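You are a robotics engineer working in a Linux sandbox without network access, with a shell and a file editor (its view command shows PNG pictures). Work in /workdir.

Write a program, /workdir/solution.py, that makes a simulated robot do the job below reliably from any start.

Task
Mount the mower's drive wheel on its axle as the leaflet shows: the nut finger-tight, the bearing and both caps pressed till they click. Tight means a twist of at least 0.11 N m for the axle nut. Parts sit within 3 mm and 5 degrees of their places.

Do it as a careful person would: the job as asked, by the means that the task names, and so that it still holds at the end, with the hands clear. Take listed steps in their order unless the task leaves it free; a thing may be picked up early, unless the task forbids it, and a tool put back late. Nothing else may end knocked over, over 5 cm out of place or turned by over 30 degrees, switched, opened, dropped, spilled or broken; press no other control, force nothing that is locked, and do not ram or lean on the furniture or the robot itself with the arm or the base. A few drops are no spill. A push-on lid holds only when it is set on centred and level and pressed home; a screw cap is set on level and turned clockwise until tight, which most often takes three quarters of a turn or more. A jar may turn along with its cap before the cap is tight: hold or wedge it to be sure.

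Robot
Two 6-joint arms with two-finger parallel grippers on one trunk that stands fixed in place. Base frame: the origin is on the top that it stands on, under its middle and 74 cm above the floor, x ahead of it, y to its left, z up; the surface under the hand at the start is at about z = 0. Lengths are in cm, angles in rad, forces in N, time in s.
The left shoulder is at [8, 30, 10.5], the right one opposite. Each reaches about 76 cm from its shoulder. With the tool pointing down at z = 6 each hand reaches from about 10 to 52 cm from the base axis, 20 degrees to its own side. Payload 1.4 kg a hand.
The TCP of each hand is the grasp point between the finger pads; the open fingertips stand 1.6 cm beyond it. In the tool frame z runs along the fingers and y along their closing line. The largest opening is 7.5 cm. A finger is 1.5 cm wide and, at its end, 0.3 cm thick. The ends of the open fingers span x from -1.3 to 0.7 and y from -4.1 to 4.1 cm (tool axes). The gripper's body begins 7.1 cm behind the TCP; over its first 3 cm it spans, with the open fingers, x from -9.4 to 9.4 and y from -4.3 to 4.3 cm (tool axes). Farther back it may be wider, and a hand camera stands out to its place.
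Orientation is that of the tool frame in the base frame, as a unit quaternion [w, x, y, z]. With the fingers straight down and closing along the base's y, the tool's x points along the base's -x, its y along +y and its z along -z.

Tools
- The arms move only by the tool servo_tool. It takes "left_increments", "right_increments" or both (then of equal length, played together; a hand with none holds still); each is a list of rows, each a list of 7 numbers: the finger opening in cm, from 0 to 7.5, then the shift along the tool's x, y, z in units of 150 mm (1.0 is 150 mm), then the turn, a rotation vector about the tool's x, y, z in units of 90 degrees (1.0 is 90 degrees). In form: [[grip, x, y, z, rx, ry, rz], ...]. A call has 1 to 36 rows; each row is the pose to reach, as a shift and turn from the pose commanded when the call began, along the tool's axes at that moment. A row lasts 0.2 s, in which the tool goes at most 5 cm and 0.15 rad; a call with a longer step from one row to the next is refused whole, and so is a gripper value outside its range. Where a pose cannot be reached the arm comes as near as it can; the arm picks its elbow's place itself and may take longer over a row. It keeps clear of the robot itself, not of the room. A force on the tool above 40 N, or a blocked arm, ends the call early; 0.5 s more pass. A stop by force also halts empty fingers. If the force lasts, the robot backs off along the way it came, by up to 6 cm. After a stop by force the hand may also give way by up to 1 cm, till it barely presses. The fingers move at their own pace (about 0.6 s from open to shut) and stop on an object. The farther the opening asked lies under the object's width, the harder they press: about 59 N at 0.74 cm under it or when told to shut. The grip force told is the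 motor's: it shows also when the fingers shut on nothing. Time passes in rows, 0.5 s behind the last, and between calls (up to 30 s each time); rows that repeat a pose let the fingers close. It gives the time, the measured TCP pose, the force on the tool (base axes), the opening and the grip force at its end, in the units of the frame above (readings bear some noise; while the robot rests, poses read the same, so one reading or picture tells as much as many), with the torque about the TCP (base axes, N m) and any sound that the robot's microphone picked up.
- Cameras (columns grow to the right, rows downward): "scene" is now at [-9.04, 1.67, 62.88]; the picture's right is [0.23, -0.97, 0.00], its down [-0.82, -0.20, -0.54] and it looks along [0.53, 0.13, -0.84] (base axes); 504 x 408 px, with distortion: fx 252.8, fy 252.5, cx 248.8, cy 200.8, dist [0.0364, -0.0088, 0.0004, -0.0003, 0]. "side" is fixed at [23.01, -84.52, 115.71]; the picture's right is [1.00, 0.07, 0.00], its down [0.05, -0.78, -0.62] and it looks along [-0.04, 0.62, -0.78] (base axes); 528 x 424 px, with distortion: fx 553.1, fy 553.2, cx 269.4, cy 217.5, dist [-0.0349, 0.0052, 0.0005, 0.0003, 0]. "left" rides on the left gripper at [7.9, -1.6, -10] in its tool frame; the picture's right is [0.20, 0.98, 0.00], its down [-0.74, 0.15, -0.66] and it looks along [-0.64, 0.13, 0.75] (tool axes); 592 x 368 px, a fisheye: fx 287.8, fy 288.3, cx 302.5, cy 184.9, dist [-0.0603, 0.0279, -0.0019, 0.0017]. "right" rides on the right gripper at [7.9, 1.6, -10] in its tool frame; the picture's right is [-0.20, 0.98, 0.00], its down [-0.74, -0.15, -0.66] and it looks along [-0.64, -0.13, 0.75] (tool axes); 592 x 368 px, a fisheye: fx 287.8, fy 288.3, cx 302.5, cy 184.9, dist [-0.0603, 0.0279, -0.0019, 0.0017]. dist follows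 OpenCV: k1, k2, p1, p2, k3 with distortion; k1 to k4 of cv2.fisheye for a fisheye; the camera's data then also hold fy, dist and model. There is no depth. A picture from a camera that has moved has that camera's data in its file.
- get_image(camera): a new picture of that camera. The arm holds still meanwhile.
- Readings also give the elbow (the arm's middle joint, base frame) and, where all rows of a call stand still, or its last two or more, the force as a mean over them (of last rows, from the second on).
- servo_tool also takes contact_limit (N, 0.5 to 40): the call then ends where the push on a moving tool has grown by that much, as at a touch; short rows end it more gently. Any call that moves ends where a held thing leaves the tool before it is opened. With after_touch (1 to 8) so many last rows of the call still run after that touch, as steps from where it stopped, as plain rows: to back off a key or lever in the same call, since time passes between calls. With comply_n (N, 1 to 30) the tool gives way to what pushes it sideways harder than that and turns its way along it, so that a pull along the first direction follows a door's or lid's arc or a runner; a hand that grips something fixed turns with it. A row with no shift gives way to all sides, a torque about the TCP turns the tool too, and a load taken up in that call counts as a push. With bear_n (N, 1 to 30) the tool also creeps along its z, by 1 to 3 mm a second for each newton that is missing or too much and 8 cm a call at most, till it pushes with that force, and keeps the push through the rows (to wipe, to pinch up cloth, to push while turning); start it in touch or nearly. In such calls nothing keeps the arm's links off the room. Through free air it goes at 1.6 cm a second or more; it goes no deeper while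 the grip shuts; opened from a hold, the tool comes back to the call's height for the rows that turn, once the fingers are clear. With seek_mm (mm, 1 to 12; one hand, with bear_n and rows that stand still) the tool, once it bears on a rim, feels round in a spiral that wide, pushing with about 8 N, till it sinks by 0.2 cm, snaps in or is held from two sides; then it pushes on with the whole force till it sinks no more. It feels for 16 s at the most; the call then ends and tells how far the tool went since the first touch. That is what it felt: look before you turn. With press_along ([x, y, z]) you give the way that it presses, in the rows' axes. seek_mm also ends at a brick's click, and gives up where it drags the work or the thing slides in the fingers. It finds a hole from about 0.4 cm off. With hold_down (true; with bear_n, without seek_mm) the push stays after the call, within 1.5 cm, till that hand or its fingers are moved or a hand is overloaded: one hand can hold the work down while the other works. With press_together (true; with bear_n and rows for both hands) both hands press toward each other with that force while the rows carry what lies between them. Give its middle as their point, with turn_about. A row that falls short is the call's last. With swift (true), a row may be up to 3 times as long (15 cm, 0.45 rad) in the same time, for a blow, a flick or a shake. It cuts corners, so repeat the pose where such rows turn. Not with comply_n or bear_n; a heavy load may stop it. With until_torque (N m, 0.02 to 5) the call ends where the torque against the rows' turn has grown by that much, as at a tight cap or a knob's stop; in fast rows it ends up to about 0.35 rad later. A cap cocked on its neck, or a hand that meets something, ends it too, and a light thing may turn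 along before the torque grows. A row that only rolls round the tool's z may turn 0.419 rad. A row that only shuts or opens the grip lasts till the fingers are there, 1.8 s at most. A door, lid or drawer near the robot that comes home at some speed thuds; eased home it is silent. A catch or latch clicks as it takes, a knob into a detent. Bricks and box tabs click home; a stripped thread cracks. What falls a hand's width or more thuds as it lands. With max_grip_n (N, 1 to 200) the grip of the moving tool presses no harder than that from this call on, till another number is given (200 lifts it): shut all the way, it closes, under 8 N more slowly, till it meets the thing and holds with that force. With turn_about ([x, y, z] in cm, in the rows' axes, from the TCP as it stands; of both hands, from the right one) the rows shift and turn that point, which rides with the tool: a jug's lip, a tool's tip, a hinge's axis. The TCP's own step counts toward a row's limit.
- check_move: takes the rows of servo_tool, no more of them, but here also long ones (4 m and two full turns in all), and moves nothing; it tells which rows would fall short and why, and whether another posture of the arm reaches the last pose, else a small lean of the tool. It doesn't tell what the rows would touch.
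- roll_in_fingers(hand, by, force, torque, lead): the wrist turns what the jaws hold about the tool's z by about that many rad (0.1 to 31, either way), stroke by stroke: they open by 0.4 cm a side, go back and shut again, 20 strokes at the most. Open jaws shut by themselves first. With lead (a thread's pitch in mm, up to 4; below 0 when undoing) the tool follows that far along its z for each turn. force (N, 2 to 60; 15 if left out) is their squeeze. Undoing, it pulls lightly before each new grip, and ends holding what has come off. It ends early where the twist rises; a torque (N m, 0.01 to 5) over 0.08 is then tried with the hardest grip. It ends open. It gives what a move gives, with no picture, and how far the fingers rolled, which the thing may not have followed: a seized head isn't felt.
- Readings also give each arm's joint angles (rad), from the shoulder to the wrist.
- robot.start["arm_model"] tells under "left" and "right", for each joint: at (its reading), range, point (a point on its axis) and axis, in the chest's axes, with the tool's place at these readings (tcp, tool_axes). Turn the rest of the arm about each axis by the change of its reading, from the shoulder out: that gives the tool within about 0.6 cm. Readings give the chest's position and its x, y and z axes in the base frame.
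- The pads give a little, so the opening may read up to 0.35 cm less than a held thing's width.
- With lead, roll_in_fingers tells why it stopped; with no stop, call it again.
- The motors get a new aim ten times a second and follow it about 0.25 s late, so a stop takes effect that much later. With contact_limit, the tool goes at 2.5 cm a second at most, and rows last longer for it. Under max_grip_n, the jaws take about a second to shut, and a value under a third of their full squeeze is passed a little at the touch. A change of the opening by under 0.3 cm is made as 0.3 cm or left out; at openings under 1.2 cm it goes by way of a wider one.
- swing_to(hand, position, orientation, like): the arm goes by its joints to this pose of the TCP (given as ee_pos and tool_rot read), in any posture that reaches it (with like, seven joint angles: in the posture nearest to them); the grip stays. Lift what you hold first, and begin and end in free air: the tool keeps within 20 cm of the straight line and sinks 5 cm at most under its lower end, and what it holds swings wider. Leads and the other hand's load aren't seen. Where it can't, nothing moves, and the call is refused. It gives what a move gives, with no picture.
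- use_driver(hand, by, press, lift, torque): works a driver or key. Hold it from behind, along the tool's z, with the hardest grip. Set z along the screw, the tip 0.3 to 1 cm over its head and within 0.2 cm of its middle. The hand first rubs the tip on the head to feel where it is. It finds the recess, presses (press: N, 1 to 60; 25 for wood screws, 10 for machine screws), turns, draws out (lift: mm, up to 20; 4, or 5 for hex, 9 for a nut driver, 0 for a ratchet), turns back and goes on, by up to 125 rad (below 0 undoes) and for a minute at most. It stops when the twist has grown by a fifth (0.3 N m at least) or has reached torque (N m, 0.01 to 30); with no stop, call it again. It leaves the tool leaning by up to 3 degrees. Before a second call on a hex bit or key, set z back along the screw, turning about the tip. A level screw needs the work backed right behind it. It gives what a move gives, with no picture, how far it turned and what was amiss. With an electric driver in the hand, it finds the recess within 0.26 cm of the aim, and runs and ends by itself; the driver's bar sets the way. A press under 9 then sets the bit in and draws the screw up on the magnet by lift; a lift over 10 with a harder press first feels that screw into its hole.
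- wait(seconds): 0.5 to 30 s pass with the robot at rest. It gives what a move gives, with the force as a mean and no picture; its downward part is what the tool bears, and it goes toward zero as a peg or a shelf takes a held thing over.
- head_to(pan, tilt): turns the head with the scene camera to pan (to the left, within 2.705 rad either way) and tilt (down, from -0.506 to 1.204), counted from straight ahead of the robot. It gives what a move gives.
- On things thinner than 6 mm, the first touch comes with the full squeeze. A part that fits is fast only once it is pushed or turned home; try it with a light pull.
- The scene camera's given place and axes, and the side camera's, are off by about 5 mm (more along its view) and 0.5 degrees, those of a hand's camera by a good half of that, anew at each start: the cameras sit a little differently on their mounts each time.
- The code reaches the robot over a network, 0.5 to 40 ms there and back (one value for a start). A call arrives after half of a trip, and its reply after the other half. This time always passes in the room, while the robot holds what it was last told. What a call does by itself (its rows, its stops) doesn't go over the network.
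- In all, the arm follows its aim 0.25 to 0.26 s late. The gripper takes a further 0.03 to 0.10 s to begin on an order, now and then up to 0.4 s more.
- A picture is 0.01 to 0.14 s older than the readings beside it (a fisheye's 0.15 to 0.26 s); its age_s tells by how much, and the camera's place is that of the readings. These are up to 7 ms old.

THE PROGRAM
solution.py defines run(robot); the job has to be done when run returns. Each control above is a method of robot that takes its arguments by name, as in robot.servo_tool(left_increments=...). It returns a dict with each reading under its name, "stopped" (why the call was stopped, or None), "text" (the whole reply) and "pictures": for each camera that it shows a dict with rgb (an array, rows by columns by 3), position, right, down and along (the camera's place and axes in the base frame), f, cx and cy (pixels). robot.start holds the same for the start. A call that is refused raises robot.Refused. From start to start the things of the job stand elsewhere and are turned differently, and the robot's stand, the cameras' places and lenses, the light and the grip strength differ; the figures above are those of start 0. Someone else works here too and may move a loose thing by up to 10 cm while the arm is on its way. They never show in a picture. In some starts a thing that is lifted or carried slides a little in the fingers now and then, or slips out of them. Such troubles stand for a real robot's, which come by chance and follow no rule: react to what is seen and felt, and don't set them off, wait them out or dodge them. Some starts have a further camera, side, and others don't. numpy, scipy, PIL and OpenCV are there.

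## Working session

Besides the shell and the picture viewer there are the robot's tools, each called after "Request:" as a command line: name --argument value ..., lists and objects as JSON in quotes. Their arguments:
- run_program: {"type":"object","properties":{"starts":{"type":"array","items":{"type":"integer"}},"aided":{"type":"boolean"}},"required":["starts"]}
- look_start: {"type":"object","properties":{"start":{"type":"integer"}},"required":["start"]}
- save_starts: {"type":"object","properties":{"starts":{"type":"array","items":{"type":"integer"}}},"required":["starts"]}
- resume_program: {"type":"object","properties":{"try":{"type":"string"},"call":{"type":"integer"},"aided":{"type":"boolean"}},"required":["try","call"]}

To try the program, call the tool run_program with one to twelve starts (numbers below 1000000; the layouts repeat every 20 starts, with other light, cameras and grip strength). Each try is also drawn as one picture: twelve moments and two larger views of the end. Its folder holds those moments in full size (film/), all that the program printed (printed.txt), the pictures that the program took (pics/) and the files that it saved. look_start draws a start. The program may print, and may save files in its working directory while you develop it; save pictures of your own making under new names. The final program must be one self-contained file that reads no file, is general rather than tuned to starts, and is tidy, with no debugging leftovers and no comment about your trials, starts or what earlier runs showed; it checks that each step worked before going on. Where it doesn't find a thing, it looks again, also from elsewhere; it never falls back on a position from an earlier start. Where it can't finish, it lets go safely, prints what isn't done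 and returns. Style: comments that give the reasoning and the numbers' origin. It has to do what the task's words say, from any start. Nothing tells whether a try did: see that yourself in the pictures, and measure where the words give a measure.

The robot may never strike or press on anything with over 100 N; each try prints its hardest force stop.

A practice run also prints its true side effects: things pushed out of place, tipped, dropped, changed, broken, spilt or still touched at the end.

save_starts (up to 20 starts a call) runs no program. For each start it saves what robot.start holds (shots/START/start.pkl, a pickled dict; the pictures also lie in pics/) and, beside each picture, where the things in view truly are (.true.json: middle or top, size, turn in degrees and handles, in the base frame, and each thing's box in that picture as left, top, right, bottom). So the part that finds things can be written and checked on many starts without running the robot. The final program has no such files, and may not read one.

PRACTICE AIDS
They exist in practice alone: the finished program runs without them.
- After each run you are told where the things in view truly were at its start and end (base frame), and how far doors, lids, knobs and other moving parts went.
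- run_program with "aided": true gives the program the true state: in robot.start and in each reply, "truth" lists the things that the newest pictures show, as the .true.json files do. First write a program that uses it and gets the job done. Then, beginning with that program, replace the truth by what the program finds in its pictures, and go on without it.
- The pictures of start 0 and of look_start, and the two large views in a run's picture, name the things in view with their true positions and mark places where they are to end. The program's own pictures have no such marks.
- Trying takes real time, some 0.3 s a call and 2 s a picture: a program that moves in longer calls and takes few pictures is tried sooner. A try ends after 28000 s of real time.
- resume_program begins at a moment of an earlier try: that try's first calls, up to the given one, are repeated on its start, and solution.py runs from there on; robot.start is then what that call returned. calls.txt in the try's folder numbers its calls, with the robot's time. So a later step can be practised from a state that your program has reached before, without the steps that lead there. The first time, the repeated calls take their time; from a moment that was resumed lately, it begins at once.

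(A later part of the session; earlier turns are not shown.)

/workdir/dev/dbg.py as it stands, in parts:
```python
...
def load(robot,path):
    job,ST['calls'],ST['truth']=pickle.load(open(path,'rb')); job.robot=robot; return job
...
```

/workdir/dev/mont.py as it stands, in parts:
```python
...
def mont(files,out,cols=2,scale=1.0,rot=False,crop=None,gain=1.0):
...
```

```bash
cd /workdir && cat src/f_job.py; cat dev/dbg.py; cat build.py; cat solution.py
```

```text
# ---------------------------------------------------------------- the job

LOOSE = np.r_[[1.] * 3, [rad(3)] * 3]            # how far a fit may move a thing that is only roughly known
SURE = np.r_[[.15] * 3, [rad(.4)] * 3]           # ... and one that is known from the calibrated arm


def lean_to_reach(arm, T):
    """The pose with the least outward lean that the arm reaches, or None."""
    poses = leaned(T, arm.bearing(T[:3, 3]), rad(np.arange(0, 60, 4)))
    reached = arm.reach(poses)[1] > .06
    return poses[reached.argmax()] if reached.any() else None


def grasp_pose(part, yaw, lean):
    """The tool in the part's frame: fingertips astride its axis, tipped about the closing line."""
    tips = frame(np.multiply.outer(part.tips + .65 * np.abs(np.sin(lean)), UP), np.multiply.outer(yaw, UP))
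    return tips @ frame(turn=np.multiply.outer(lean, [0, -1, 0])) @ DOWN @ frame(-TIP * UP)


class Job:
    def __init__(self, robot):
        self.robot, self.reply = robot, robot.start
        self.arms = [Arm(self, side, robot.start) for side in ('left', 'right')]
        self.base = None
        self.places = {}                 # where each loose part lies
        self.mounted = {}                # the pose of each mounted part
        self.clutter = np.zeros(MAP_SHAPE, np.float32)

    def call(self, name, **arguments):
        reply = getattr(self.robot, name)(**arguments)
        self.note(name, arguments, reply)  # DBG
        if 'left_ee_pos' in reply:
            self.reply = reply
        return reply

    def heights(self, without=None):
        heights = self.clutter.copy()
        board = np.array([(x, y, BOARD_TOP) for x in BOARD_X for y in BOARD_Y])
        fixed = [board, ring(.6, AXLE_TOP), ring(.6, SHAFT_TOP) + (SHAFT_X, 0, 0), ring(1.6, BOARD_TOP + 1.6) + (3.4, -11.3, 0)]
        bodies = [put(self.base.pose, body) for body in fixed]
        for part, pose in [*self.mounted.items(), *((part, place.pose) for part, place in self.places.items())]:
            if part is not without:
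                bodies += part.bodies(pose)
        for body in bodies:
            paint(heights, body)
        return heights

    def measure_arm(self, arm):
        """Looks at the base from several sides to learn how the arm differs from its readings."""
        base = self.base if arm is self.main else Place(*self.base.at, spread=(.1, .1, rad(.2)))
        heights = self.heights()
        for back, aside, z, yaw, lean, tip in ((0, 0, 15, 0, 0, 0), (5, 0, 20, 0, 25, 0), (0, 5, 14, -20, 0, 12),
                                               (0, 0, 13.5, -70, 0, 0), (10, 0, 12, 0, 0, 0), (0, 0, 13.5, 70, 0, 0)):
            axle = base.pose[:3, 3]
            distance = norm(axle[:2] - arm.foot)
            yaw = rad(yaw) * (1 if distance < 42 else .5)
            out = flat(*arm.foot, arm.bearing(axle)) @ frame((min(distance, 38) - back, aside, z))
            goal = lean_to_reach(arm, out @ frame(turn=(rad(-tip), rad(-lean), 0)) @ flat(0, 0, yaw) @ DOWN)
            if goal is None:
                continue
            travel(arm, goal, heights)
            cam = arm.look()
            wide = not arm.views
            tries = [scan(cam, base.pose @ flat(0, 0, yaw), base_edges(cam.eye(base.pose)), lattice(4.5 if wide else 1.6, .2), 2)
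                     for yaw in rad([-9, -6, -3, 0, 3, 6, 9] if wide else [-1.5, 1.5])]
            fit = Fit(cam, base_edges, max(tries, key=lambda t: t[0])[1], LOOSE, (8, 6, 4, 3, 2, 1.5))
            self.show(cam, 'base', fit)  # DBG
            if fit.share > .55:
                arm.learn(cam, fit, base)
                self.see_fingers(arm, cam)
                arm.calibrate()

    def see_fingers(self, arm, cam):
        """The fingers' outline tells how the camera really sits on its mount."""
        cam.hidden[:] = 0
        model = finger_edges(cam.opening)
        start = scan(cam, cam.tool, model, lattice(.7, .05, (-.5, -.25, 0, .25, .5)))[1]
        fit = Fit(cam, lambda eye: model, start, np.r_[[.3] * 3, [rad(.1)] * 3])
        self.show(cam, 'fingers', fit)  # DBG
        if fit.share > .65:
            arm.learn(cam, fit, None)

    def sight(self, arm, part, reach):
        """Finds a loose part within `reach` of where it is thought to lie, and corrects its place."""
        cam, place = arm.look(), self.places[part]
        fresh = place.spread[2] > 1
        turns = np.arange(0, part.repeat, rad(5)) if part.repeat and fresh else [0]
        best = scan(cam, place.pose, part.edges(cam.eye(place.pose)), lattice(reach, .07))[1]
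        tries = [scan(cam, best @ flat(0, 0, a), part.edges(cam.eye(best @ flat(0, 0, a))), lattice(.21, .07)) for a in turns]
        fit = Fit(cam, part.edges, max(tries, key=lambda t: t[0])[1], np.r_[[.3] * 3, rad([.5, .5, 4])])
        self.show(cam, part.name, fit)  # DBG
        if fit.share < .55:
            raise Trouble(f'the {part.name} is not where it was seen')
        if fresh:
            place = self.places[part] = Place(*fit.pose[:2, 3], yaw_of(fit.pose), spread=(1, 1, .2))
        arm.learn(cam, fit, place)
        arm.calibrate()
        return fit

    def see_load(self, arm, cam, spread):
        """Where the part really sits in the fingers."""
        fit = Fit(cam, arm.load.edges, cam.tool @ arm.hold, spread)
        self.log('  load moved', np.round(twist(inv(cam.tool @ arm.hold) @ fit.pose) * [1, 1, 1, 57.3, 57.3, 57.3], 2), 'opening', cam.opening)  # DBG
        self.show(cam, 'held ' + arm.load.name, fit)  # DBG
        arm.hold = inv(cam.tool) @ fit.pose
        return fit

    # ---- choosing grasps

    def strain(self, arm, poses, rises, heights, opening):
        """A price for working at these tool poses and the given heights above them."""
        q, room = arm.reach(np.stack([raised(poses, rise) for rise in rises]))
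        price = np.where(room.min(0) > .04, 1 / (room.min(0).clip(0) + .05) + 1.5 * np.abs(q[0, ..., 5]), np.inf)
        can, points = np.isfinite(price), hand_points(opening)
        for margin, weight in ((.25, 100), (1., 12), (2.5, 1.5)):
            price[can] += weight * overlap(swollen(heights, margin), poses[can], points)
        return price

    def grasps(self, arm, part):
        """The ways to grip a part (by lean and by turn) with the price of picking it up so."""
        leans = rad([0, 8, 16, 24, 32, 40])[:, None]
        yaws = np.pi / 2 + np.arange(0, 2 * np.pi - .01, {NUT: np.pi / 3, GEAR: np.pi / 13}.get(part, np.pi / 12))
        grasps = grasp_pose(part, *np.broadcast_arrays(yaws, leans))
        price = self.strain(arm, self.places[part].pose @ grasps, (0, part.height - part.tips + 3), self.heights(part), part.opening)
        return grasps, price + np.degrees(leans) / 3

    def spare_places(self, part):
        """Free patches of bench where the main arm can work with its fingers straight down."""
        spots = lattice(36, 3)[:, :2] + self.main.foot
        distance = norm(spots - self.main.foot, axis=1)
        room = CELL * cv2.distanceTransform(np.uint8(self.heights(part) == 0), cv2.DIST_L2, 5)[cells(spots)] - part.radius
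        good = (distance > 19) & (distance < 36) & (spots[:, 0] > 6 + part.radius) & (room > 1.2)
        price = np.abs(distance - 27) / 2 + 1.5 * (6 - room).clip(0) + norm(spots - self.base.at[:2], axis=1) / 5
        return frame(np.c_[spots, 0 * distance][good]), price[good]

    def pick(self, arm, part, grasp):
        """Takes a part from the bench, looking at it twice on the way down."""
        turn = yaw_of(self.places[part].pose @ grasp)

        def goal(rise):
            pose = self.places[part].pose @ grasp
            # A better look may have turned the part's frame by a whole number of its repeats.
            off = wrap(turn - yaw_of(pose))
            step = {NUT: np.pi / 3, GEAR: np.pi / 13}.get(part)
            return raised(self.places[part].pose @ flat(0, 0, step * round(off / step) if step else off) @ grasp, rise)
        arm.grip = part.opening
        above = part.height - part.tips + .6
        travel(arm, goal(above + 2.4), self.heights())
        self.sight(arm, part, 1.5)
        arm.settle(goal(above), .15)
        self.sight(arm, part, .35)
        arm.settle(goal(above), .1)
        arm.settle(goal(0), .07, 4)
        arm.fingers(0)
        arm.load, arm.hold = part, inv(arm.pose) @ self.places.pop(part).pose
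        self.see_load(arm, arm.look(), np.r_[.2, .2, .05, rad([1, 1, 3])])
        arm.lift(3)
        self.see_load(arm, arm.look(), np.r_[.1, .1, .1, rad([1, 1, 3])])

    def let_go(self, arm, rise):
        part = arm.load
        arm.fingers(part.opening - 1)
        arm.load = None
        arm.lift(rise)

    def put_down(self, arm):
        """Lays the held part on a spare place."""
        part = arm.load
        spots, price = self.spare_places(part)
        targets = spots[:, None] @ frame(turn=np.outer(np.arange(18) * np.pi / 9, UP))
        price = price[:, None] + self.strain(arm, targets @ inv(arm.hold), (0, 3), self.heights(), part.opening)
        if part is SHIELD:               # turned about as it will be mounted
            price += 2 * np.abs(wrap(yaw_of(targets) - self.base.at[2]))
        target = targets[np.unravel_index(price.argmin(), price.shape)]
        travel(arm, raised(target @ inv(arm.hold), 3), self.heights())
        arm.settle(raised(target @ inv(arm.hold), .6), .15)
        arm.line(raised(target @ inv(arm.hold), -.35), .3, rest=1)
        pose = arm.pose @ arm.hold
        self.log('  put down at', np.round(twist(pose), 2))  # DBG
        self.places[part] = Place(*pose[:2, 3], yaw_of(pose))
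        self.let_go(arm, 3)

    def fetch(self, part, ferried=False):
        """Gets a part into the main hand, by way of a spare place if it lies badly for that hand."""
        seat = self.seat(part)
        grasps, price = self.grasps(self.main, part)
        placing = self.strain(self.main, seat @ grasps, (0, AXLE_TOP + .8 - seat[2, 3]), self.heights(part), part.opening - 1)
        price = price + (placing if part is SHIELD else placing.min(1, keepdims=True)) - placing.min()
        self.log('fetch', part.name, np.round(price.min(1), 1))  # DBG
        price[1 if part is NUT else 3:] = np.inf
        if price.min() < 25 or ferried:
            return self.pick(self.main, part, grasps[np.unravel_index(price.argmin(), price.shape)])
        options = []
        spots, comfort = self.spare_places(part)
        for arm in self.arms:
            grasps, price = self.grasps(arm, part)
            putting = self.strain(arm, spots[:, None, None] @ grasps[:, ::2], (0, 3), self.heights(part), part.opening)
            price = price + (putting.min(2) + comfort[:, None]).min(0)[:, None]
            options.append((price.min(), arm, grasps[np.unravel_index(price.argmin(), price.shape)]))
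        self.log('  ferry', [round(o[0], 1) for o in options])  # DBG
        _, arm, grasp = min(options, key=lambda option: option[0])
        self.use(arm)
        self.pick(arm, part, grasp)
        self.put_down(arm)
        self.use(self.main)
        return self.fetch(part, True)

    def park(self, arm):
        outward = np.sign(arm.foot[1]) * rad(75)
        travel(arm, flat(*arm.foot, outward) @ frame((20, 0, 15)) @ DOWN, self.heights())

    def use(self, arm):
        """Gives one arm the bench: the other stands aside."""
        if arm is not self.busy:
            self.park(self.busy)
            self.busy = arm
        if not arm.views:
            self.measure_arm(arm)

    def seat(self, part):
        return self.base.pose @ frame((SHAFT_X if part in (GEAR, PINION_CAP) else 0, 0, part.seat))

    def see_seat(self, arm, cam):
        """How the assembly really stands before the hand, as a correction to where it is thought to be."""
        if arm.load:
            cam.hide(arm.load.bodies(cam.tool @ arm.hold, .1))
        if WHEEL in self.mounted:
            pose, edges = self.mounted[WHEEL], WHEEL.edges
            cam.hide([put(self.base.pose, np.r_[ring(.7, AXLE_TOP - 2), ring(.7, AXLE_TOP)])])
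        else:
            pose, edges = self.base.pose, base_edges
        for part, at in self.mounted.items():
            if WHEEL not in self.mounted or PARTS.index(part) > PARTS.index(WHEEL):
                cam.hide(part.bodies(at, .15))
        fit = Fit(cam, edges, pose, SURE, (4, 3, 2, 1.5))
        self.log('  seat moved', np.round(twist(inv(pose) @ fit.pose) * [1, 1, 1, 57.3, 57.3, 57.3], 2))  # DBG
        self.show(cam, 'seat', fit)  # DBG
        return fit.pose @ inv(pose) if fit.share > .5 and fit.agree.sum() > 25 else np.eye(4)

    def hover(self, part, entry):
        """Brings the held part exactly over its seat, just clear of the height where it enters."""
        arm, seat = self.main, self.seat(part)
        if part is not SHIELD:
            seats = seat @ frame(turn=np.outer(np.arange(24) * np.pi / 12, UP))
            price = self.strain(arm, seats @ inv(arm.hold), (0, AXLE_TOP + .8 - part.seat), self.heights(), part.opening - 1)
            seat = seats[price.argmin()]
        travel(arm, raised(seat, entry - part.seat + 1.5) @ inv(arm.hold), self.heights())
        aim = seat
        for gap in (1., .5):
            arm.settle(raised(aim, entry - part.seat + gap) @ inv(arm.hold), .1)
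            cam = arm.look()
            self.see_load(arm, cam, np.r_[.1, .1, .1, rad([1, 1, 3])])
            aim = self.see_seat(arm, cam) @ seat
        return aim

    def lower(self, seat, heights, steer=True):
        arm = self.main
        for height in heights:
            goal = seat @ frame(height * UP) @ inv(arm.hold)
            arm.line(goal, .4, rest=1)
            off = twist(inv(seat) @ arm.pose @ arm.hold)
            self.log(f'  lower {height:.2f} at', np.round(off * [1, 1, 1, 57.3, 57.3, 57.3], 2), 'F', arm.read('force'))  # DBG
            if steer:
                arm.lag = arm.lag + .6 * (arm.reach(frame(seat[:3, :2] @ -off[:2]) @ goal)[0] - arm.reach(goal)[0])
        return off
import sys,pickle,time,os,json
sys.path.insert(0,'/workdir/dev')
import core
from core import *
np.set_printoptions(suppress=True,precision=3,linewidth=220)
Part.__reduce__=lambda s:(part_named,(s.name,))
def part_named(n): return [p for p in core.PARTS if p.name==n][0]
ST=dict(f=None,calls=0,shots=0,n=0,truth={},t0=time.time())
def log(self,*a):
    if ST['f'] is None: ST['f']=open('log.txt','w')
    print(f"[{ST['calls']} {self.reply['time_s']:.0f}s]",*a,file=ST['f'],flush=True)
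def note(self,name,args,reply):
    ST['calls']+=1
    if time.time()-ST['t0']>ST.get('limit',900): raise SystemExit('real-time guard')
    for t in reply.get('truth') or []: ST['truth'][t['name']]=t
    if name=='get_image': return
    extra={k:v for k,v in reply.items() if not k.startswith(('left','right','chest','head','time','text','truth','pict','stopped','arm_m'))}
    if reply.get('stopped') or extra or name not in('servo_tool','head_to') or any(k for k in args if not k.endswith('increments')):
        log(self,'   call',name,{k:v for k,v in args.items() if not k.endswith('increments')},'stopped:',reply.get('stopped'),extra)
def record(self,arm,cam):
    ST['shots']+=1; os.makedirs('cams',exist_ok=True)
    d=dict(cam.__dict__); d['rgb']=cam.rgb.astype(np.uint8); d.pop('hidden'); d['side']=arm.side if arm else 'scene'; d['truth']=dict(ST['truth'])
    if arm: d.update(error=arm.error.copy(),load=arm.load and arm.load.name,hold=arm.hold)
    cam.number=ST['shots']; pickle.dump(d,open(f"cams/{ST['shots']:03d}.pkl",'wb'))
def show(self,cam,tag,fit,zoom=None):
    ST['n']+=1; os.makedirs('fits',exist_ok=True)
    log(self,f"  fit {ST['n']} pic {getattr(cam,'number',0)} {tag}: share {fit.share:.2f} seen {fit.seen:.2f}",np.round(twist(fit.pose)*[1,1,1,57.3,57.3,57.3],2))
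    uv=cam.project(fit.points); lo=np.clip(uv.min(0)-25,0,[500,300]).astype(int); hi=np.clip(uv.max(0)+25,lo+20,cam.rgb.shape[1::-1]).astype(int)
    sc=min(5,560/(hi-lo)[0],400/(hi-lo)[1])
    im=cv2.resize(np.clip(cam.rgb[lo[1]:hi[1],lo[0]:hi[0],::-1]*1.4,0,255).astype(np.uint8),None,fx=sc,fy=sc,interpolation=cv2.INTER_CUBIC)
    seen=cam.sees(uv)
    for u,ok,s in zip(uv,fit.agree,seen):
        if np.abs(u).max()<3000: cv2.circle(im,tuple(np.round((u-lo+.5)*sc-.5).astype(int).tolist()),1,(0,255,0) if ok else (255,0,255) if s else (255,128,0),-1)
    if cam.fisheye: im=im[::-1,::-1]
    cv2.imwrite(f"fits/{ST['n']:03d}_{tag.replace(' ','_')}.png",im)
    pickle.dump((getattr(cam,'number',0),tag,inv(cam.pose)@fit.pose,cam.hidden.astype(bool),fit.share),open(f"fits/{ST['n']:03d}.pkl",'wb'))
def save(job,name):
    r,job.robot=job.robot,None; rep=job.reply; job.reply={k:v for k,v in rep.items() if k!='pictures'}
    pickle.dump((job,ST['calls'],ST['truth']),open(f'state_{name}.pkl','wb')); job.robot=r; job.reply=rep
    job.log('== saved',name,'at call',ST['calls'],'real',round(time.time()-ST['t0']))
def load(robot,path):
    job,ST['calls'],ST['truth']=pickle.load(open(path,'rb')); job.robot=robot; return job
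Job.log=log; Job.note=note; Job.record=record; Job.show=show; Job.save=save
def tr(job,name):
    t=ST['truth'][name]; job.log('TRUTH',name,t['centre'],t['yaw'],t['tilt'],t['foot_top_z'])
def cheat(job,part):
    job.call('get_image',camera='scene'); t=ST['truth'][part.name]; job.places[part]=Place(*t['centre'][:2],rad(t['yaw']+{SHIELD:90,NUT:30}.get(part,0)))
def fetch(job,part):
    for k in range(3):
        try: return job.fetch(part)
        except Trouble as e:
            job.log('TROUBLE',e); a=job.busy; a.line(raised(a.wanted,2)); cheat(job,part)
def peek(job,part):
    job.busy.look(); tr(job,part.name)
import glob,sys,re
src=''.join(open(f).read() for f in sorted(glob.glob('/workdir/src/[a-z]_*.py')))
open('/workdir/dev/core.py','w').write(src)
if 'final' in sys.argv:
    out=''.join(l for l in src.splitlines(True) if not l.rstrip().endswith('# DBG'))
    open('/workdir/solution.py','w').write(out)
import sys
sys.path.insert(0,'/workdir/dev')
from dbg import *
def run(robot):
    ST['limit']=200
    job=Job(robot); H=np.zeros(MAP_SHAPE,np.float32); H[:]=7; out=[]
    def keep(name,r): out.append((name,r['pictures'][name],r.get('truth'),{k:v for k,v in job.reply.items() if k not in('pictures','truth','text')}))
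    for arm in job.arms:
        travel(arm,flat(*arm.foot,np.sign(arm.foot[1])*rad(75))@frame((20,0,15))@DOWN,H)
    for pan in (-.8,0,.8):
        job.call('head_to',pan=pan,tilt=.95); keep('scene',job.call('get_image',camera='scene'))
    for arm in job.arms: keep(arm.side,job.call('get_image',camera=arm.side))
    for arm in job.arms:
        for b in (25,-25):
            travel(arm,leaned(flat(*arm.foot,np.sign(arm.foot[1])*rad(b))@frame((20,0,15))@DOWN,np.array(np.sign(arm.foot[1])*rad(b)),np.array(0.)),H)
            keep(arm.side,job.call('get_image',camera=arm.side))
        if arm.side=='left': travel(arm,flat(*arm.foot,np.sign(arm.foot[1])*rad(75))@frame((20,0,15))@DOWN,H)
    pickle.dump((out,robot.start),open('survey.pkl','wb'))
```

```bash
cd /workdir && ls runs | tail -30; ls runs/026_start11 runs/026_start11/pics; ls shots/0 shots/0/pics; cat dev/mont.py; cat dev/cam.py; nproc; free -g
```

```text
014_start3
015_start3
016_start3
017_start3
018_start3
019_start3
020_start3
021_start3
022_start3
023_start3
024_start0
025_start1
025_start10
025_start2
025_start3
025_start4
025_start5
025_start6
025_start7
025_start8
025_start9
026_start11
026_start12
026_start13
026_start14
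026_start15
026_start16
026_start17
026_start18
026_start19
runs/026_start11:
calls.txt
film
film.png
log.txt
pics
printed.txt
solution.py
survey.pkl

runs/026_start11/pics:
000_left.json
000_left.png
000_right.json
000_right.png
000_scene.json
000_scene.png
000_side.json
000_side.png
005_scene.json
005_scene.png
007_scene.json
007_scene.png
009_scene.json
009_scene.png
010_left.json
010_left.png
011_right.json
011_right.png
013_left.json
013_left.png
016_left.json
016_left.png
020_right.json
020_right.png
023_right.json
023_right.png
shots/0:
pics
start.pkl

shots/0/pics:
000_left.json
000_left.png
000_left.true.json
000_right.json
000_right.png
000_right.true.json
000_scene.json
000_scene.png
000_scene.true.json
000_side.json
000_side.png
000_side.true.json
import sys, cv2, numpy as np
def mont(files,out,cols=2,scale=1.0,rot=False,crop=None,gain=1.0):
    ims=[]
    for f in files:
        im=cv2.imread(f) if isinstance(f,str) else f
        if crop: im=im[crop[1]:crop[3],crop[0]:crop[2]]
        if rot: im=im[::-1,::-1]
        im=np.clip(im.astype(np.float32)*gain,0,255).astype(np.uint8)
        im=cv2.resize(im,None,fx=scale,fy=scale,interpolation=cv2.INTER_CUBIC)
        if isinstance(f,str): cv2.putText(im,f.split('/')[-1][:-4],(3,14),0,.5,(0,255,255),1)
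        ims.append(im)
    h=max(i.shape[0] for i in ims); w=max(i.shape[1] for i in ims)
    rows=(len(ims)+cols-1)//cols
    W=np.zeros((rows*h,cols*w,3),np.uint8)
    for k,i in enumerate(ims): W[k//cols*h:k//cols*h+i.shape[0],k%cols*w:k%cols*w+i.shape[1]]=i
    cv2.imwrite(out,W)
if __name__=='__main__':
    import argparse
    a=argparse.ArgumentParser(); a.add_argument('f',nargs='+'); a.add_argument('-o',default='/tmp/a.png'); a.add_argument('-c',type=int,default=2); a.add_argument('-s',type=float,default=1); a.add_argument('-r',action='store_true'); a.add_argument('-g',type=float,default=1); a.add_argument('--crop',type=lambda s:[int(x) for x in s.split(',')])
    a=a.parse_args(); mont(a.f,a.o,a.c,a.s,a.r,a.crop,a.g)
import numpy as np, cv2
from kin import *
class Cam:
    def __init__(s,pic):
        s.rgb=pic['rgb']; s.p=np.array(pic['position'],float)
        s.R=Rot.from_matrix(np.array([pic['right'],pic['down'],pic['along']]).T).as_matrix()
        s.f=np.array([pic['f'],pic.get('fy',pic['f'])]); s.c=np.array([pic['cx'],pic['cy']]); s.k=np.array(pic['dist']); s.fish=pic['model']=='fisheye'
    def copy(s,p=None,R=None):
        import copy; c=copy.copy(s)
        if p is not None: c.p=p
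        if R is not None: c.R=R
        return c
    def pix(s,X):
        X=np.asarray(X,float); k=s.k
        if s.fish:
            r=np.hypot(X[...,0],X[...,1])+1e-9; t=np.arctan2(r,X[...,2]); t2=t*t
            d=t*(1+t2*(k[0]+t2*(k[1]+t2*(k[2]+t2*k[3]))))/r
            return X[...,:2]*d[...,None]*s.f+s.c
        z=np.maximum(X[...,2],1e-3); x=X[...,0]/z; y=X[...,1]/z; r2=np.minimum(x*x+y*y,4); d=1+r2*(k[0]+r2*(k[1]+r2*k[4]))
        return np.stack([x*d+2*k[2]*x*y+k[3]*(r2+2*x*x),y*d+k[2]*(r2+2*y*y)+2*k[3]*x*y],-1)*s.f+s.c
    def proj(s,P): return s.pix((np.asarray(P,float)-s.p)@s.R)
    def rayc(s,uv):
        m=(np.asarray(uv,float)-s.c)/s.f; k=s.k
        if s.fish:
            d=np.linalg.norm(m,axis=-1)+1e-12; t=d.copy()
            for _ in range(12):
                t2=t*t; t=d/(1+t2*(k[0]+t2*(k[1]+t2*(k[2]+t2*k[3]))))
            return np.concatenate([m*(np.sin(t)/d)[...,None],np.cos(t)[...,None]],-1)
        x=m.copy()
        for _ in range(12):
            X=np.concatenate([x,np.ones(x.shape[:-1]+(1,))],-1); x=x+(m-(s.pix(X)-s.c)/s.f)
        X=np.concatenate([x,np.ones(x.shape[:-1]+(1,))],-1); return X/np.linalg.norm(X,axis=-1,keepdims=True)
    def ray(s,uv): return s.rayc(uv)@s.R.T
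    def hit(s,uv,z=0):
        d=s.ray(uv); return s.p+d*((z-s.p[2])/d[...,2])[...,None]
    def ortho(s,x0,x1,y0,y1,res,z=0,img=None):
        # rows: x descending, cols: y descending
        xs=np.arange(x1,x0,-res); ys=np.arange(y1,y0,-res)
        P=np.stack(np.broadcast_arrays(xs[:,None],ys[None,:],z),-1)
        uv=s.proj(P).astype(np.float32)
        return cv2.remap(s.rgb if img is None else img,uv[...,0],uv[...,1],cv2.INTER_CUBIC),uv,P
2
               total        used        free      shared  buff/cache   available
Mem:               3           0           3           0           0           3
Swap:              0           0           0
```

```bash
cd /workdir && python3 dev/mont.py -o /tmp/m1.png -c 4 -s 0.9 $(for i in 0 1 2 3 4 5 6 7 8 9 10 11; do ls shots/$i/pics/*scene.png; done)
```

```text
(no output)
```

View /tmp/m1.png

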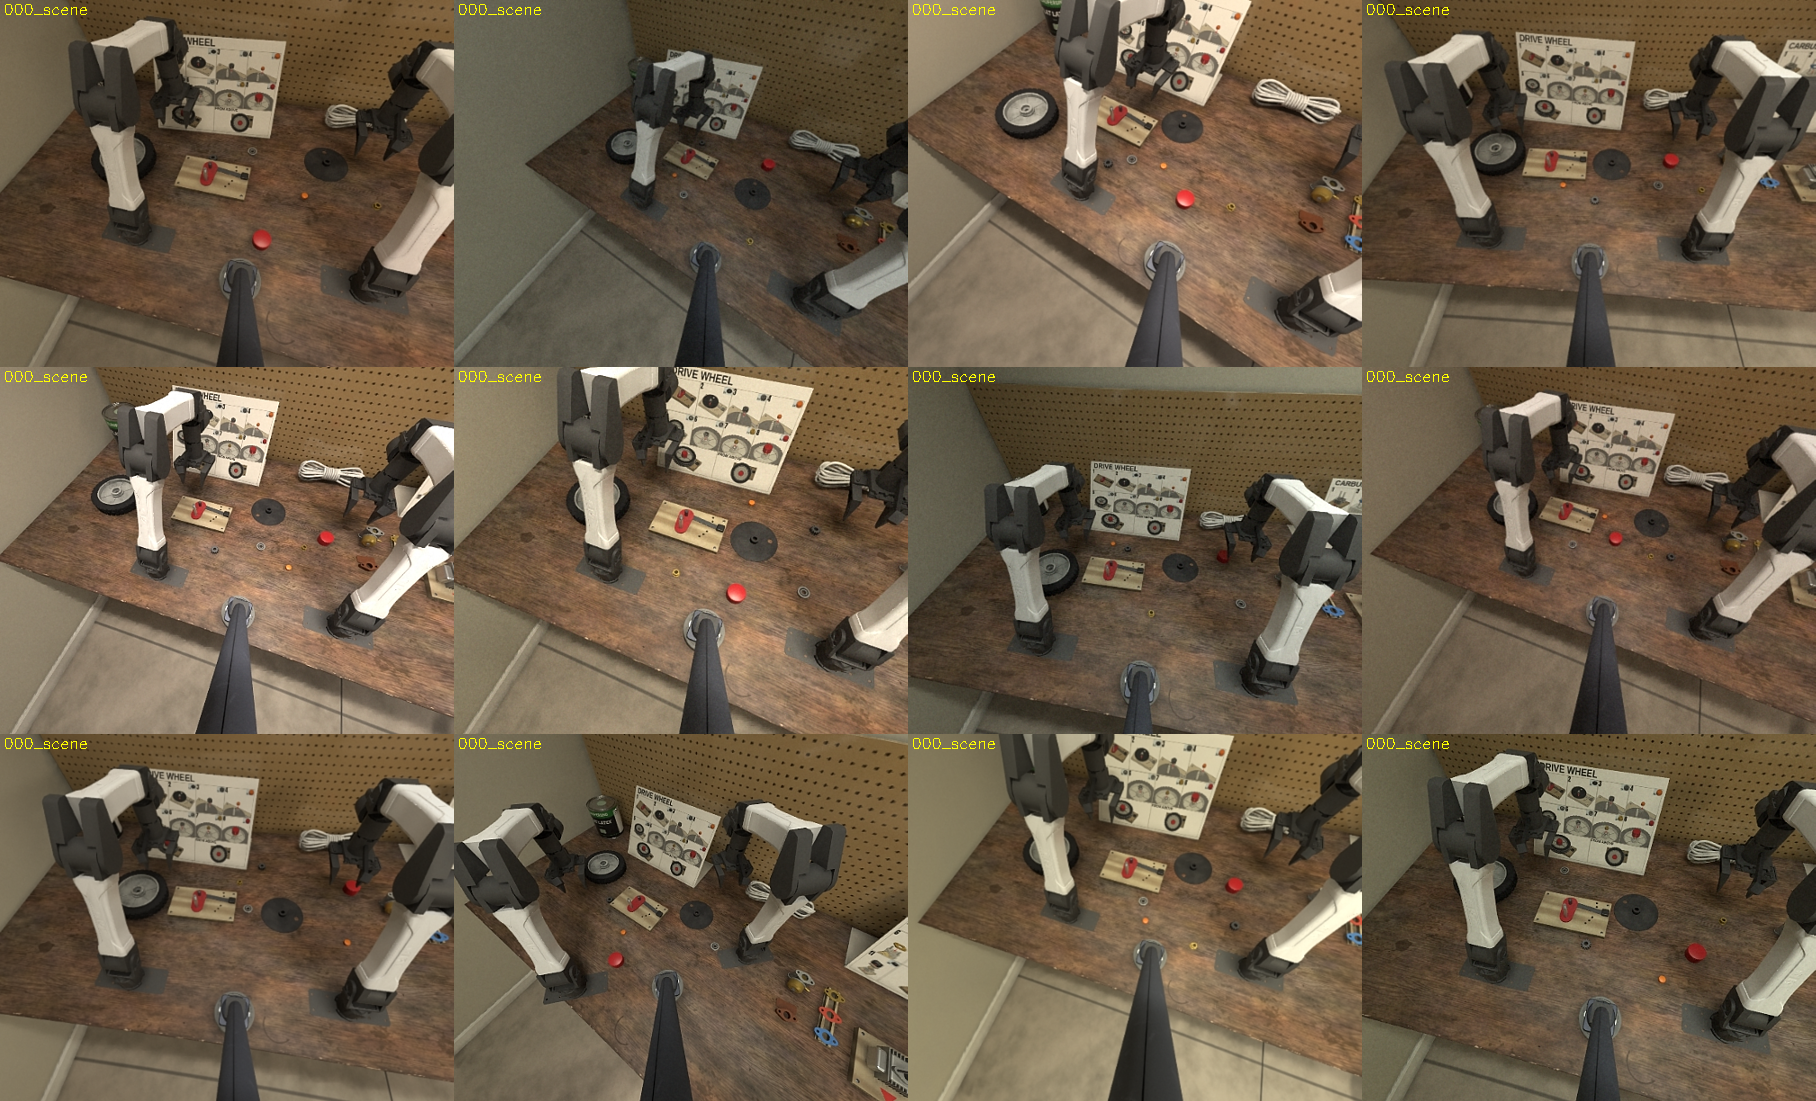

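```bash
cd /workdir && python3 - <<'E'
import json,glob,numpy as np
np.set_printoptions(suppress=True,precision=1,linewidth=200)
for s in range(20):
    T={}
    for f in glob.glob(f'shots/{s}/pics/*.true.json'):
        d=json.load(open(f))
        d=d if isinstance(d,list) else d.get('things',d)
        for t in d: T[t['name']]=t
    if s==0: print(list(T)); print(T[list(T)[0]])
    print(s,' | '.join(f"{k[:9]} {t['centre'][0]:.0f},{t['centre'][1]:.0f},{t['yaw']:.0f}" for k,t in T.items() if not any(w in k for w in ('gasket','nut','cap','gear','bearing','shield')) and 'centre' in t))
E
```

```text
['dust shield', 'pinion gear', 'drive wheel', 'pinion cap', 'wheel bearing', 'axle nut', 'hub cap', 'wheel leaflet', 'carburetor', 'hank of rope', 'insulator block', 'spacer plate', 'carburetor gasket', 'gasket stand', 'port gasket', 'paint can']
{'name': 'dust shield', 'centre': [43.4, -21.3, 0.8], 'size': [14.3, 14.4, 1.6], 'yaw': -85.0, 'tilt': 0, 'foot_top_z': [0.0, 1.6], 'box': [-12, 114, -5, 140]}
0 drive whe 29,45,-28 | wheel lea 58,20,-84 | carbureto 36,-50,-102 | hank of r 64,-33,-84 | insulator 26,-49,-82 | spacer pl 38,-60,-90 | paint can 61,64,-70
1 drive whe 25,53,34 | carbureto 41,-40,-102 | insulator 31,-39,-82 | spacer pl 44,-50,-90 | wheel lea 63,34,-80 | hank of r 69,-23,-84
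2 drive whe 19,62,-138 | carbureto 41,-30,-102 | insulator 31,-29,-82 | spacer pl 44,-40,-90 | wheel lea 64,34,-89 | hank of r 69,-13,-84 | carbureto 66,-63,-90
3 drive whe 37,37,100 | carbureto 41,-50,-102 | insulator 31,-49,-82 | hank of r 69,-33,-84 | wheel lea 64,10,-95 | spacer pl 44,-60,-90 | paint can 66,64,-70
4 drive whe 32,61,-48 | carbureto 41,-40,-102 | insulator 31,-39,-82 | spacer pl 44,-50,-90 | wheel lea 66,27,-89 | hank of r 69,-23,-84
5 drive whe 27,45,66 | carbureto 36,-50,-102 | wheel lea 60,14,-89 | hank of r 64,-33,-84 | insulator 26,-49,-82 | spacer pl 38,-60,-90 | paint can 61,64,-70
6 drive whe 30,38,-166 | carbureto 41,-50,-102 | insulator 31,-49,-82 | hank of r 69,-33,-84 | wheel lea 66,10,-91 | spacer pl 44,-60,-90 | paint can 66,64,-70
7 drive whe 30,48,3 | carbureto 41,-40,-102 | insulator 31,-39,-82 | spacer pl 44,-50,-90 | wheel lea 63,16,-85 | hank of r 69,-23,-84
8 drive whe 35,37,56 | carbureto 41,-50,-102 | wheel lea 64,21,-93 | insulator 31,-49,-82 | hank of r 69,-33,-84 | spacer pl 44,-60,-90 | paint can 66,64,-70
9 drive whe 60,22,26 | hank of r 26,-51,-129 | wheel lea 62,-10,-136 | carbureto -6,-43,-147
10 drive whe 27,46,-77 | carbureto 36,-50,-102 | wheel lea 60,16,-87 | hank of r 64,-33,-84 | insulator 26,-49,-82 | spacer pl 38,-60,-90 | paint can 61,64,-70
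11 drive whe 35,46,-20 | carbureto 36,-50,-102 | wheel lea 61,15,-91 | hank of r 64,-33,-84 | insulator 26,-49,-82 | spacer pl 38,-60,-90 | paint can 61,64,-70
12 drive whe 22,5,-124 | paint can 66,34,-70 | wheel lea 58,-4,-71
13 drive whe 39,40,-54 | carbureto 41,-50,-102 | insulator 31,-49,-82 | wheel lea 65,16,-89 | hank of r 69,-33,-84 | spacer pl 44,-60,-90 | paint can 66,64,-70
14 drive whe 39,54,-130 | carbureto 41,-50,-102 | wheel lea 64,24,-90 | insulator 31,-49,-82 | hank of r 69,-33,-84 | spacer pl 44,-60,-90 | paint can 66,64,-70
15 drive whe 25,52,-22 | carbureto 41,-40,-102 | insulator 31,-39,-82 | spacer pl 44,-50,-90 | wheel lea 66,25,-90 | hank of r 69,-23,-84
16 drive whe 31,47,114 | carbureto 41,-40,-102 | insulator 31,-39,-82 | wheel lea 63,35,-90 | spacer pl 44,-50,-90 | hank of r 69,-23,-84
17 drive whe 29,49,-80 | hank of r 59,-33,-84 | wheel lea 56,15,-90 | carbureto 31,-50,-102 | insulator 21,-49,-82 | spacer pl 34,-60,-90 | paint can 56,64,-70
18 drive whe 28,40,-106 | wheel lea 58,26,-106 | carbureto 41,-50,-102 | insulator 31,-49,-82 | hank of r 69,-33,-84 | spacer pl 44,-60,-90 | paint can 66,64,-70
19 drive whe 26,45,130 | wheel lea 55,15,-92 | hank of r 59,-33,-84 | carbureto 31,-50,-102 | insulator 21,-49,-82 | spacer pl 34,-60,-90 | paint can 56,64,-70
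```

```bash
cd /workdir && python3 dev/mont.py -o /tmp/m1.png -c 4 -s 0.9 $(for i in 12 13 14 15 16 17 18 19; do ls shots/$i/pics/*scene.png; done)
```

```text
(no output)
```

View /tmp/m1.png

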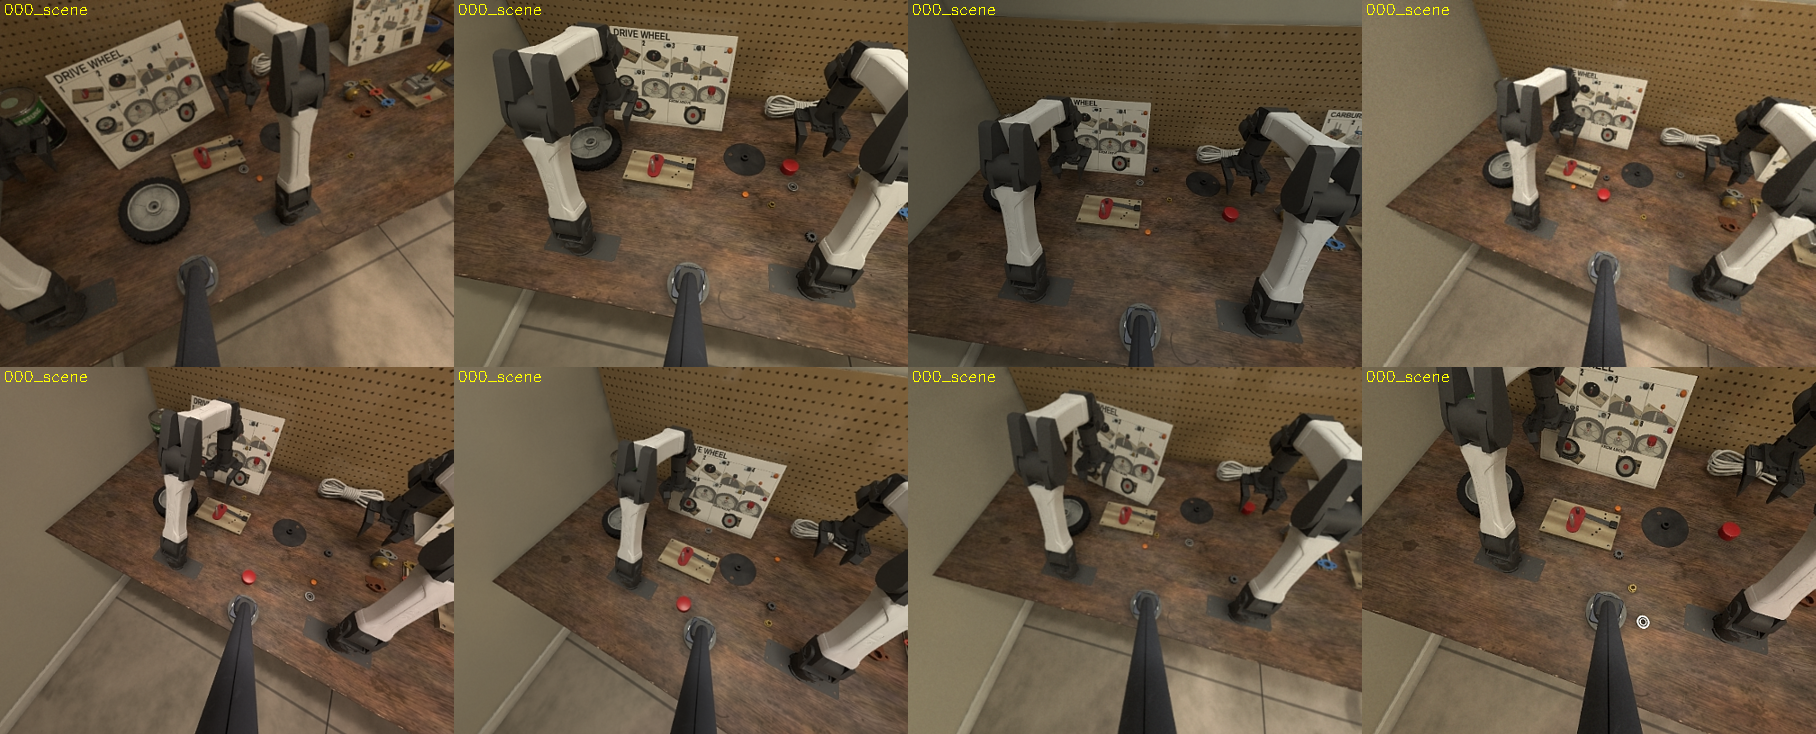

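```bash
cd /workdir && cat > dev/data.py <<'E'
import sys,json,glob,pickle,os
sys.path.insert(0,'/workdir/dev')
import numpy as np, cv2
from PIL import Image
def pic(path):
    d=json.load(open(path[:-4]+'.json')); d['rgb']=np.array(Image.open(path).convert('RGB')); return d
def rundir(s):
    for p in (f'/workdir/runs/024_start{s}',f'/workdir/runs/025_start{s}',f'/workdir/runs/026_start{s}'):
        if os.path.exists(p): return p
def truth(s):
    T={}
    for f in glob.glob(f'/workdir/shots/{s}/pics/*.true.json'):
        d=json.load(open(f)); d=d if isinstance(d,list) else d.get('things',d)
        for t in d: T[t['name']]=t
    return T
E
cat runs/026_start11/pics/005_scene.json; echo; cat runs/026_start11/pics/010_left.json; echo; ls runs/024_start0/pics runs/025_start5/pics runs/026_start12/pics | tr '\n' ' '
python3 - <<'E'
import sys; sys.path.insert(0,'/workdir/dev')
from data import *
from mont import mont
ims=[]
for s in (1,2,9,14):
    p=pic(rundir(s)+'/pics/007_scene.png'); rgb=cv2.GaussianBlur(p['rgb'].astype(np.float32),(0,0),1)
    L=np.log(rgb+4); a=L[...,0]-L[...,1]; b=L[...,1]-L[...,2]
    ims+= [p['rgb'][...,::-1]]+[cv2.applyColorMap(np.uint8(np.clip((f+.1)/.8,0,1)*255),cv2.COLORMAP_TURBO) for f in (a,b)]
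mont(ims,'/tmp/m1.png',3,1.)
E
```

```text
{"position": [-10.78, -5.37, 63.25], "right": [-0.7172, -0.6968, 0.0], "down": [-0.5663, 0.5829, -0.5827], "along": [0.4061, -0.418, -0.8127], "f": 259.5, "cx": 248.8, "cy": 200.8, "fy": 259.2, "dist": [0.0364, -0.0088, 0.0004, -0.0003, 0], "model": "radial", "age_s": 0.033}
{"position": [10.92, 41.39, 25.19], "right": [-0.9985, 0.0549, 0.0033], "down": [0.0437, 0.7556, 0.6536], "along": [0.0334, 0.6528, -0.7568], "f": 287.8, "cx": 302.5, "cy": 184.9, "fy": 288.3, "dist": [-0.0603, 0.0279, -0.0019, 0.0017], "model": "fisheye", "age_s": 0.189}
runs/024_start0/pics: 000_left.json 000_left.png 000_right.json 000_right.png 000_scene.json 000_scene.png 000_side.json 000_side.png 005_scene.json 005_scene.png 007_scene.json 007_scene.png 009_scene.json 009_scene.png 010_left.json 010_left.png 011_right.json 011_right.png 013_left.json 013_left.png 016_left.json 016_left.png 020_right.json 020_right.png 023_right.json 023_right.png  runs/025_start5/pics: 000_left.json 000_left.png 000_right.json 000_right.png 000_scene.json 000_scene.png 000_side.json 000_side.png 005_scene.json 005_scene.png 007_scene.json 007_scene.png 009_scene.json 009_scene.png 010_left.json 010_left.png 011_right.json 011_right.png  runs/026_start12/pics: 000_left.json 000_left.png 000_right.json 000_right.png 000_scene.json 000_scene.png 000_side.json 000_side.png 
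```

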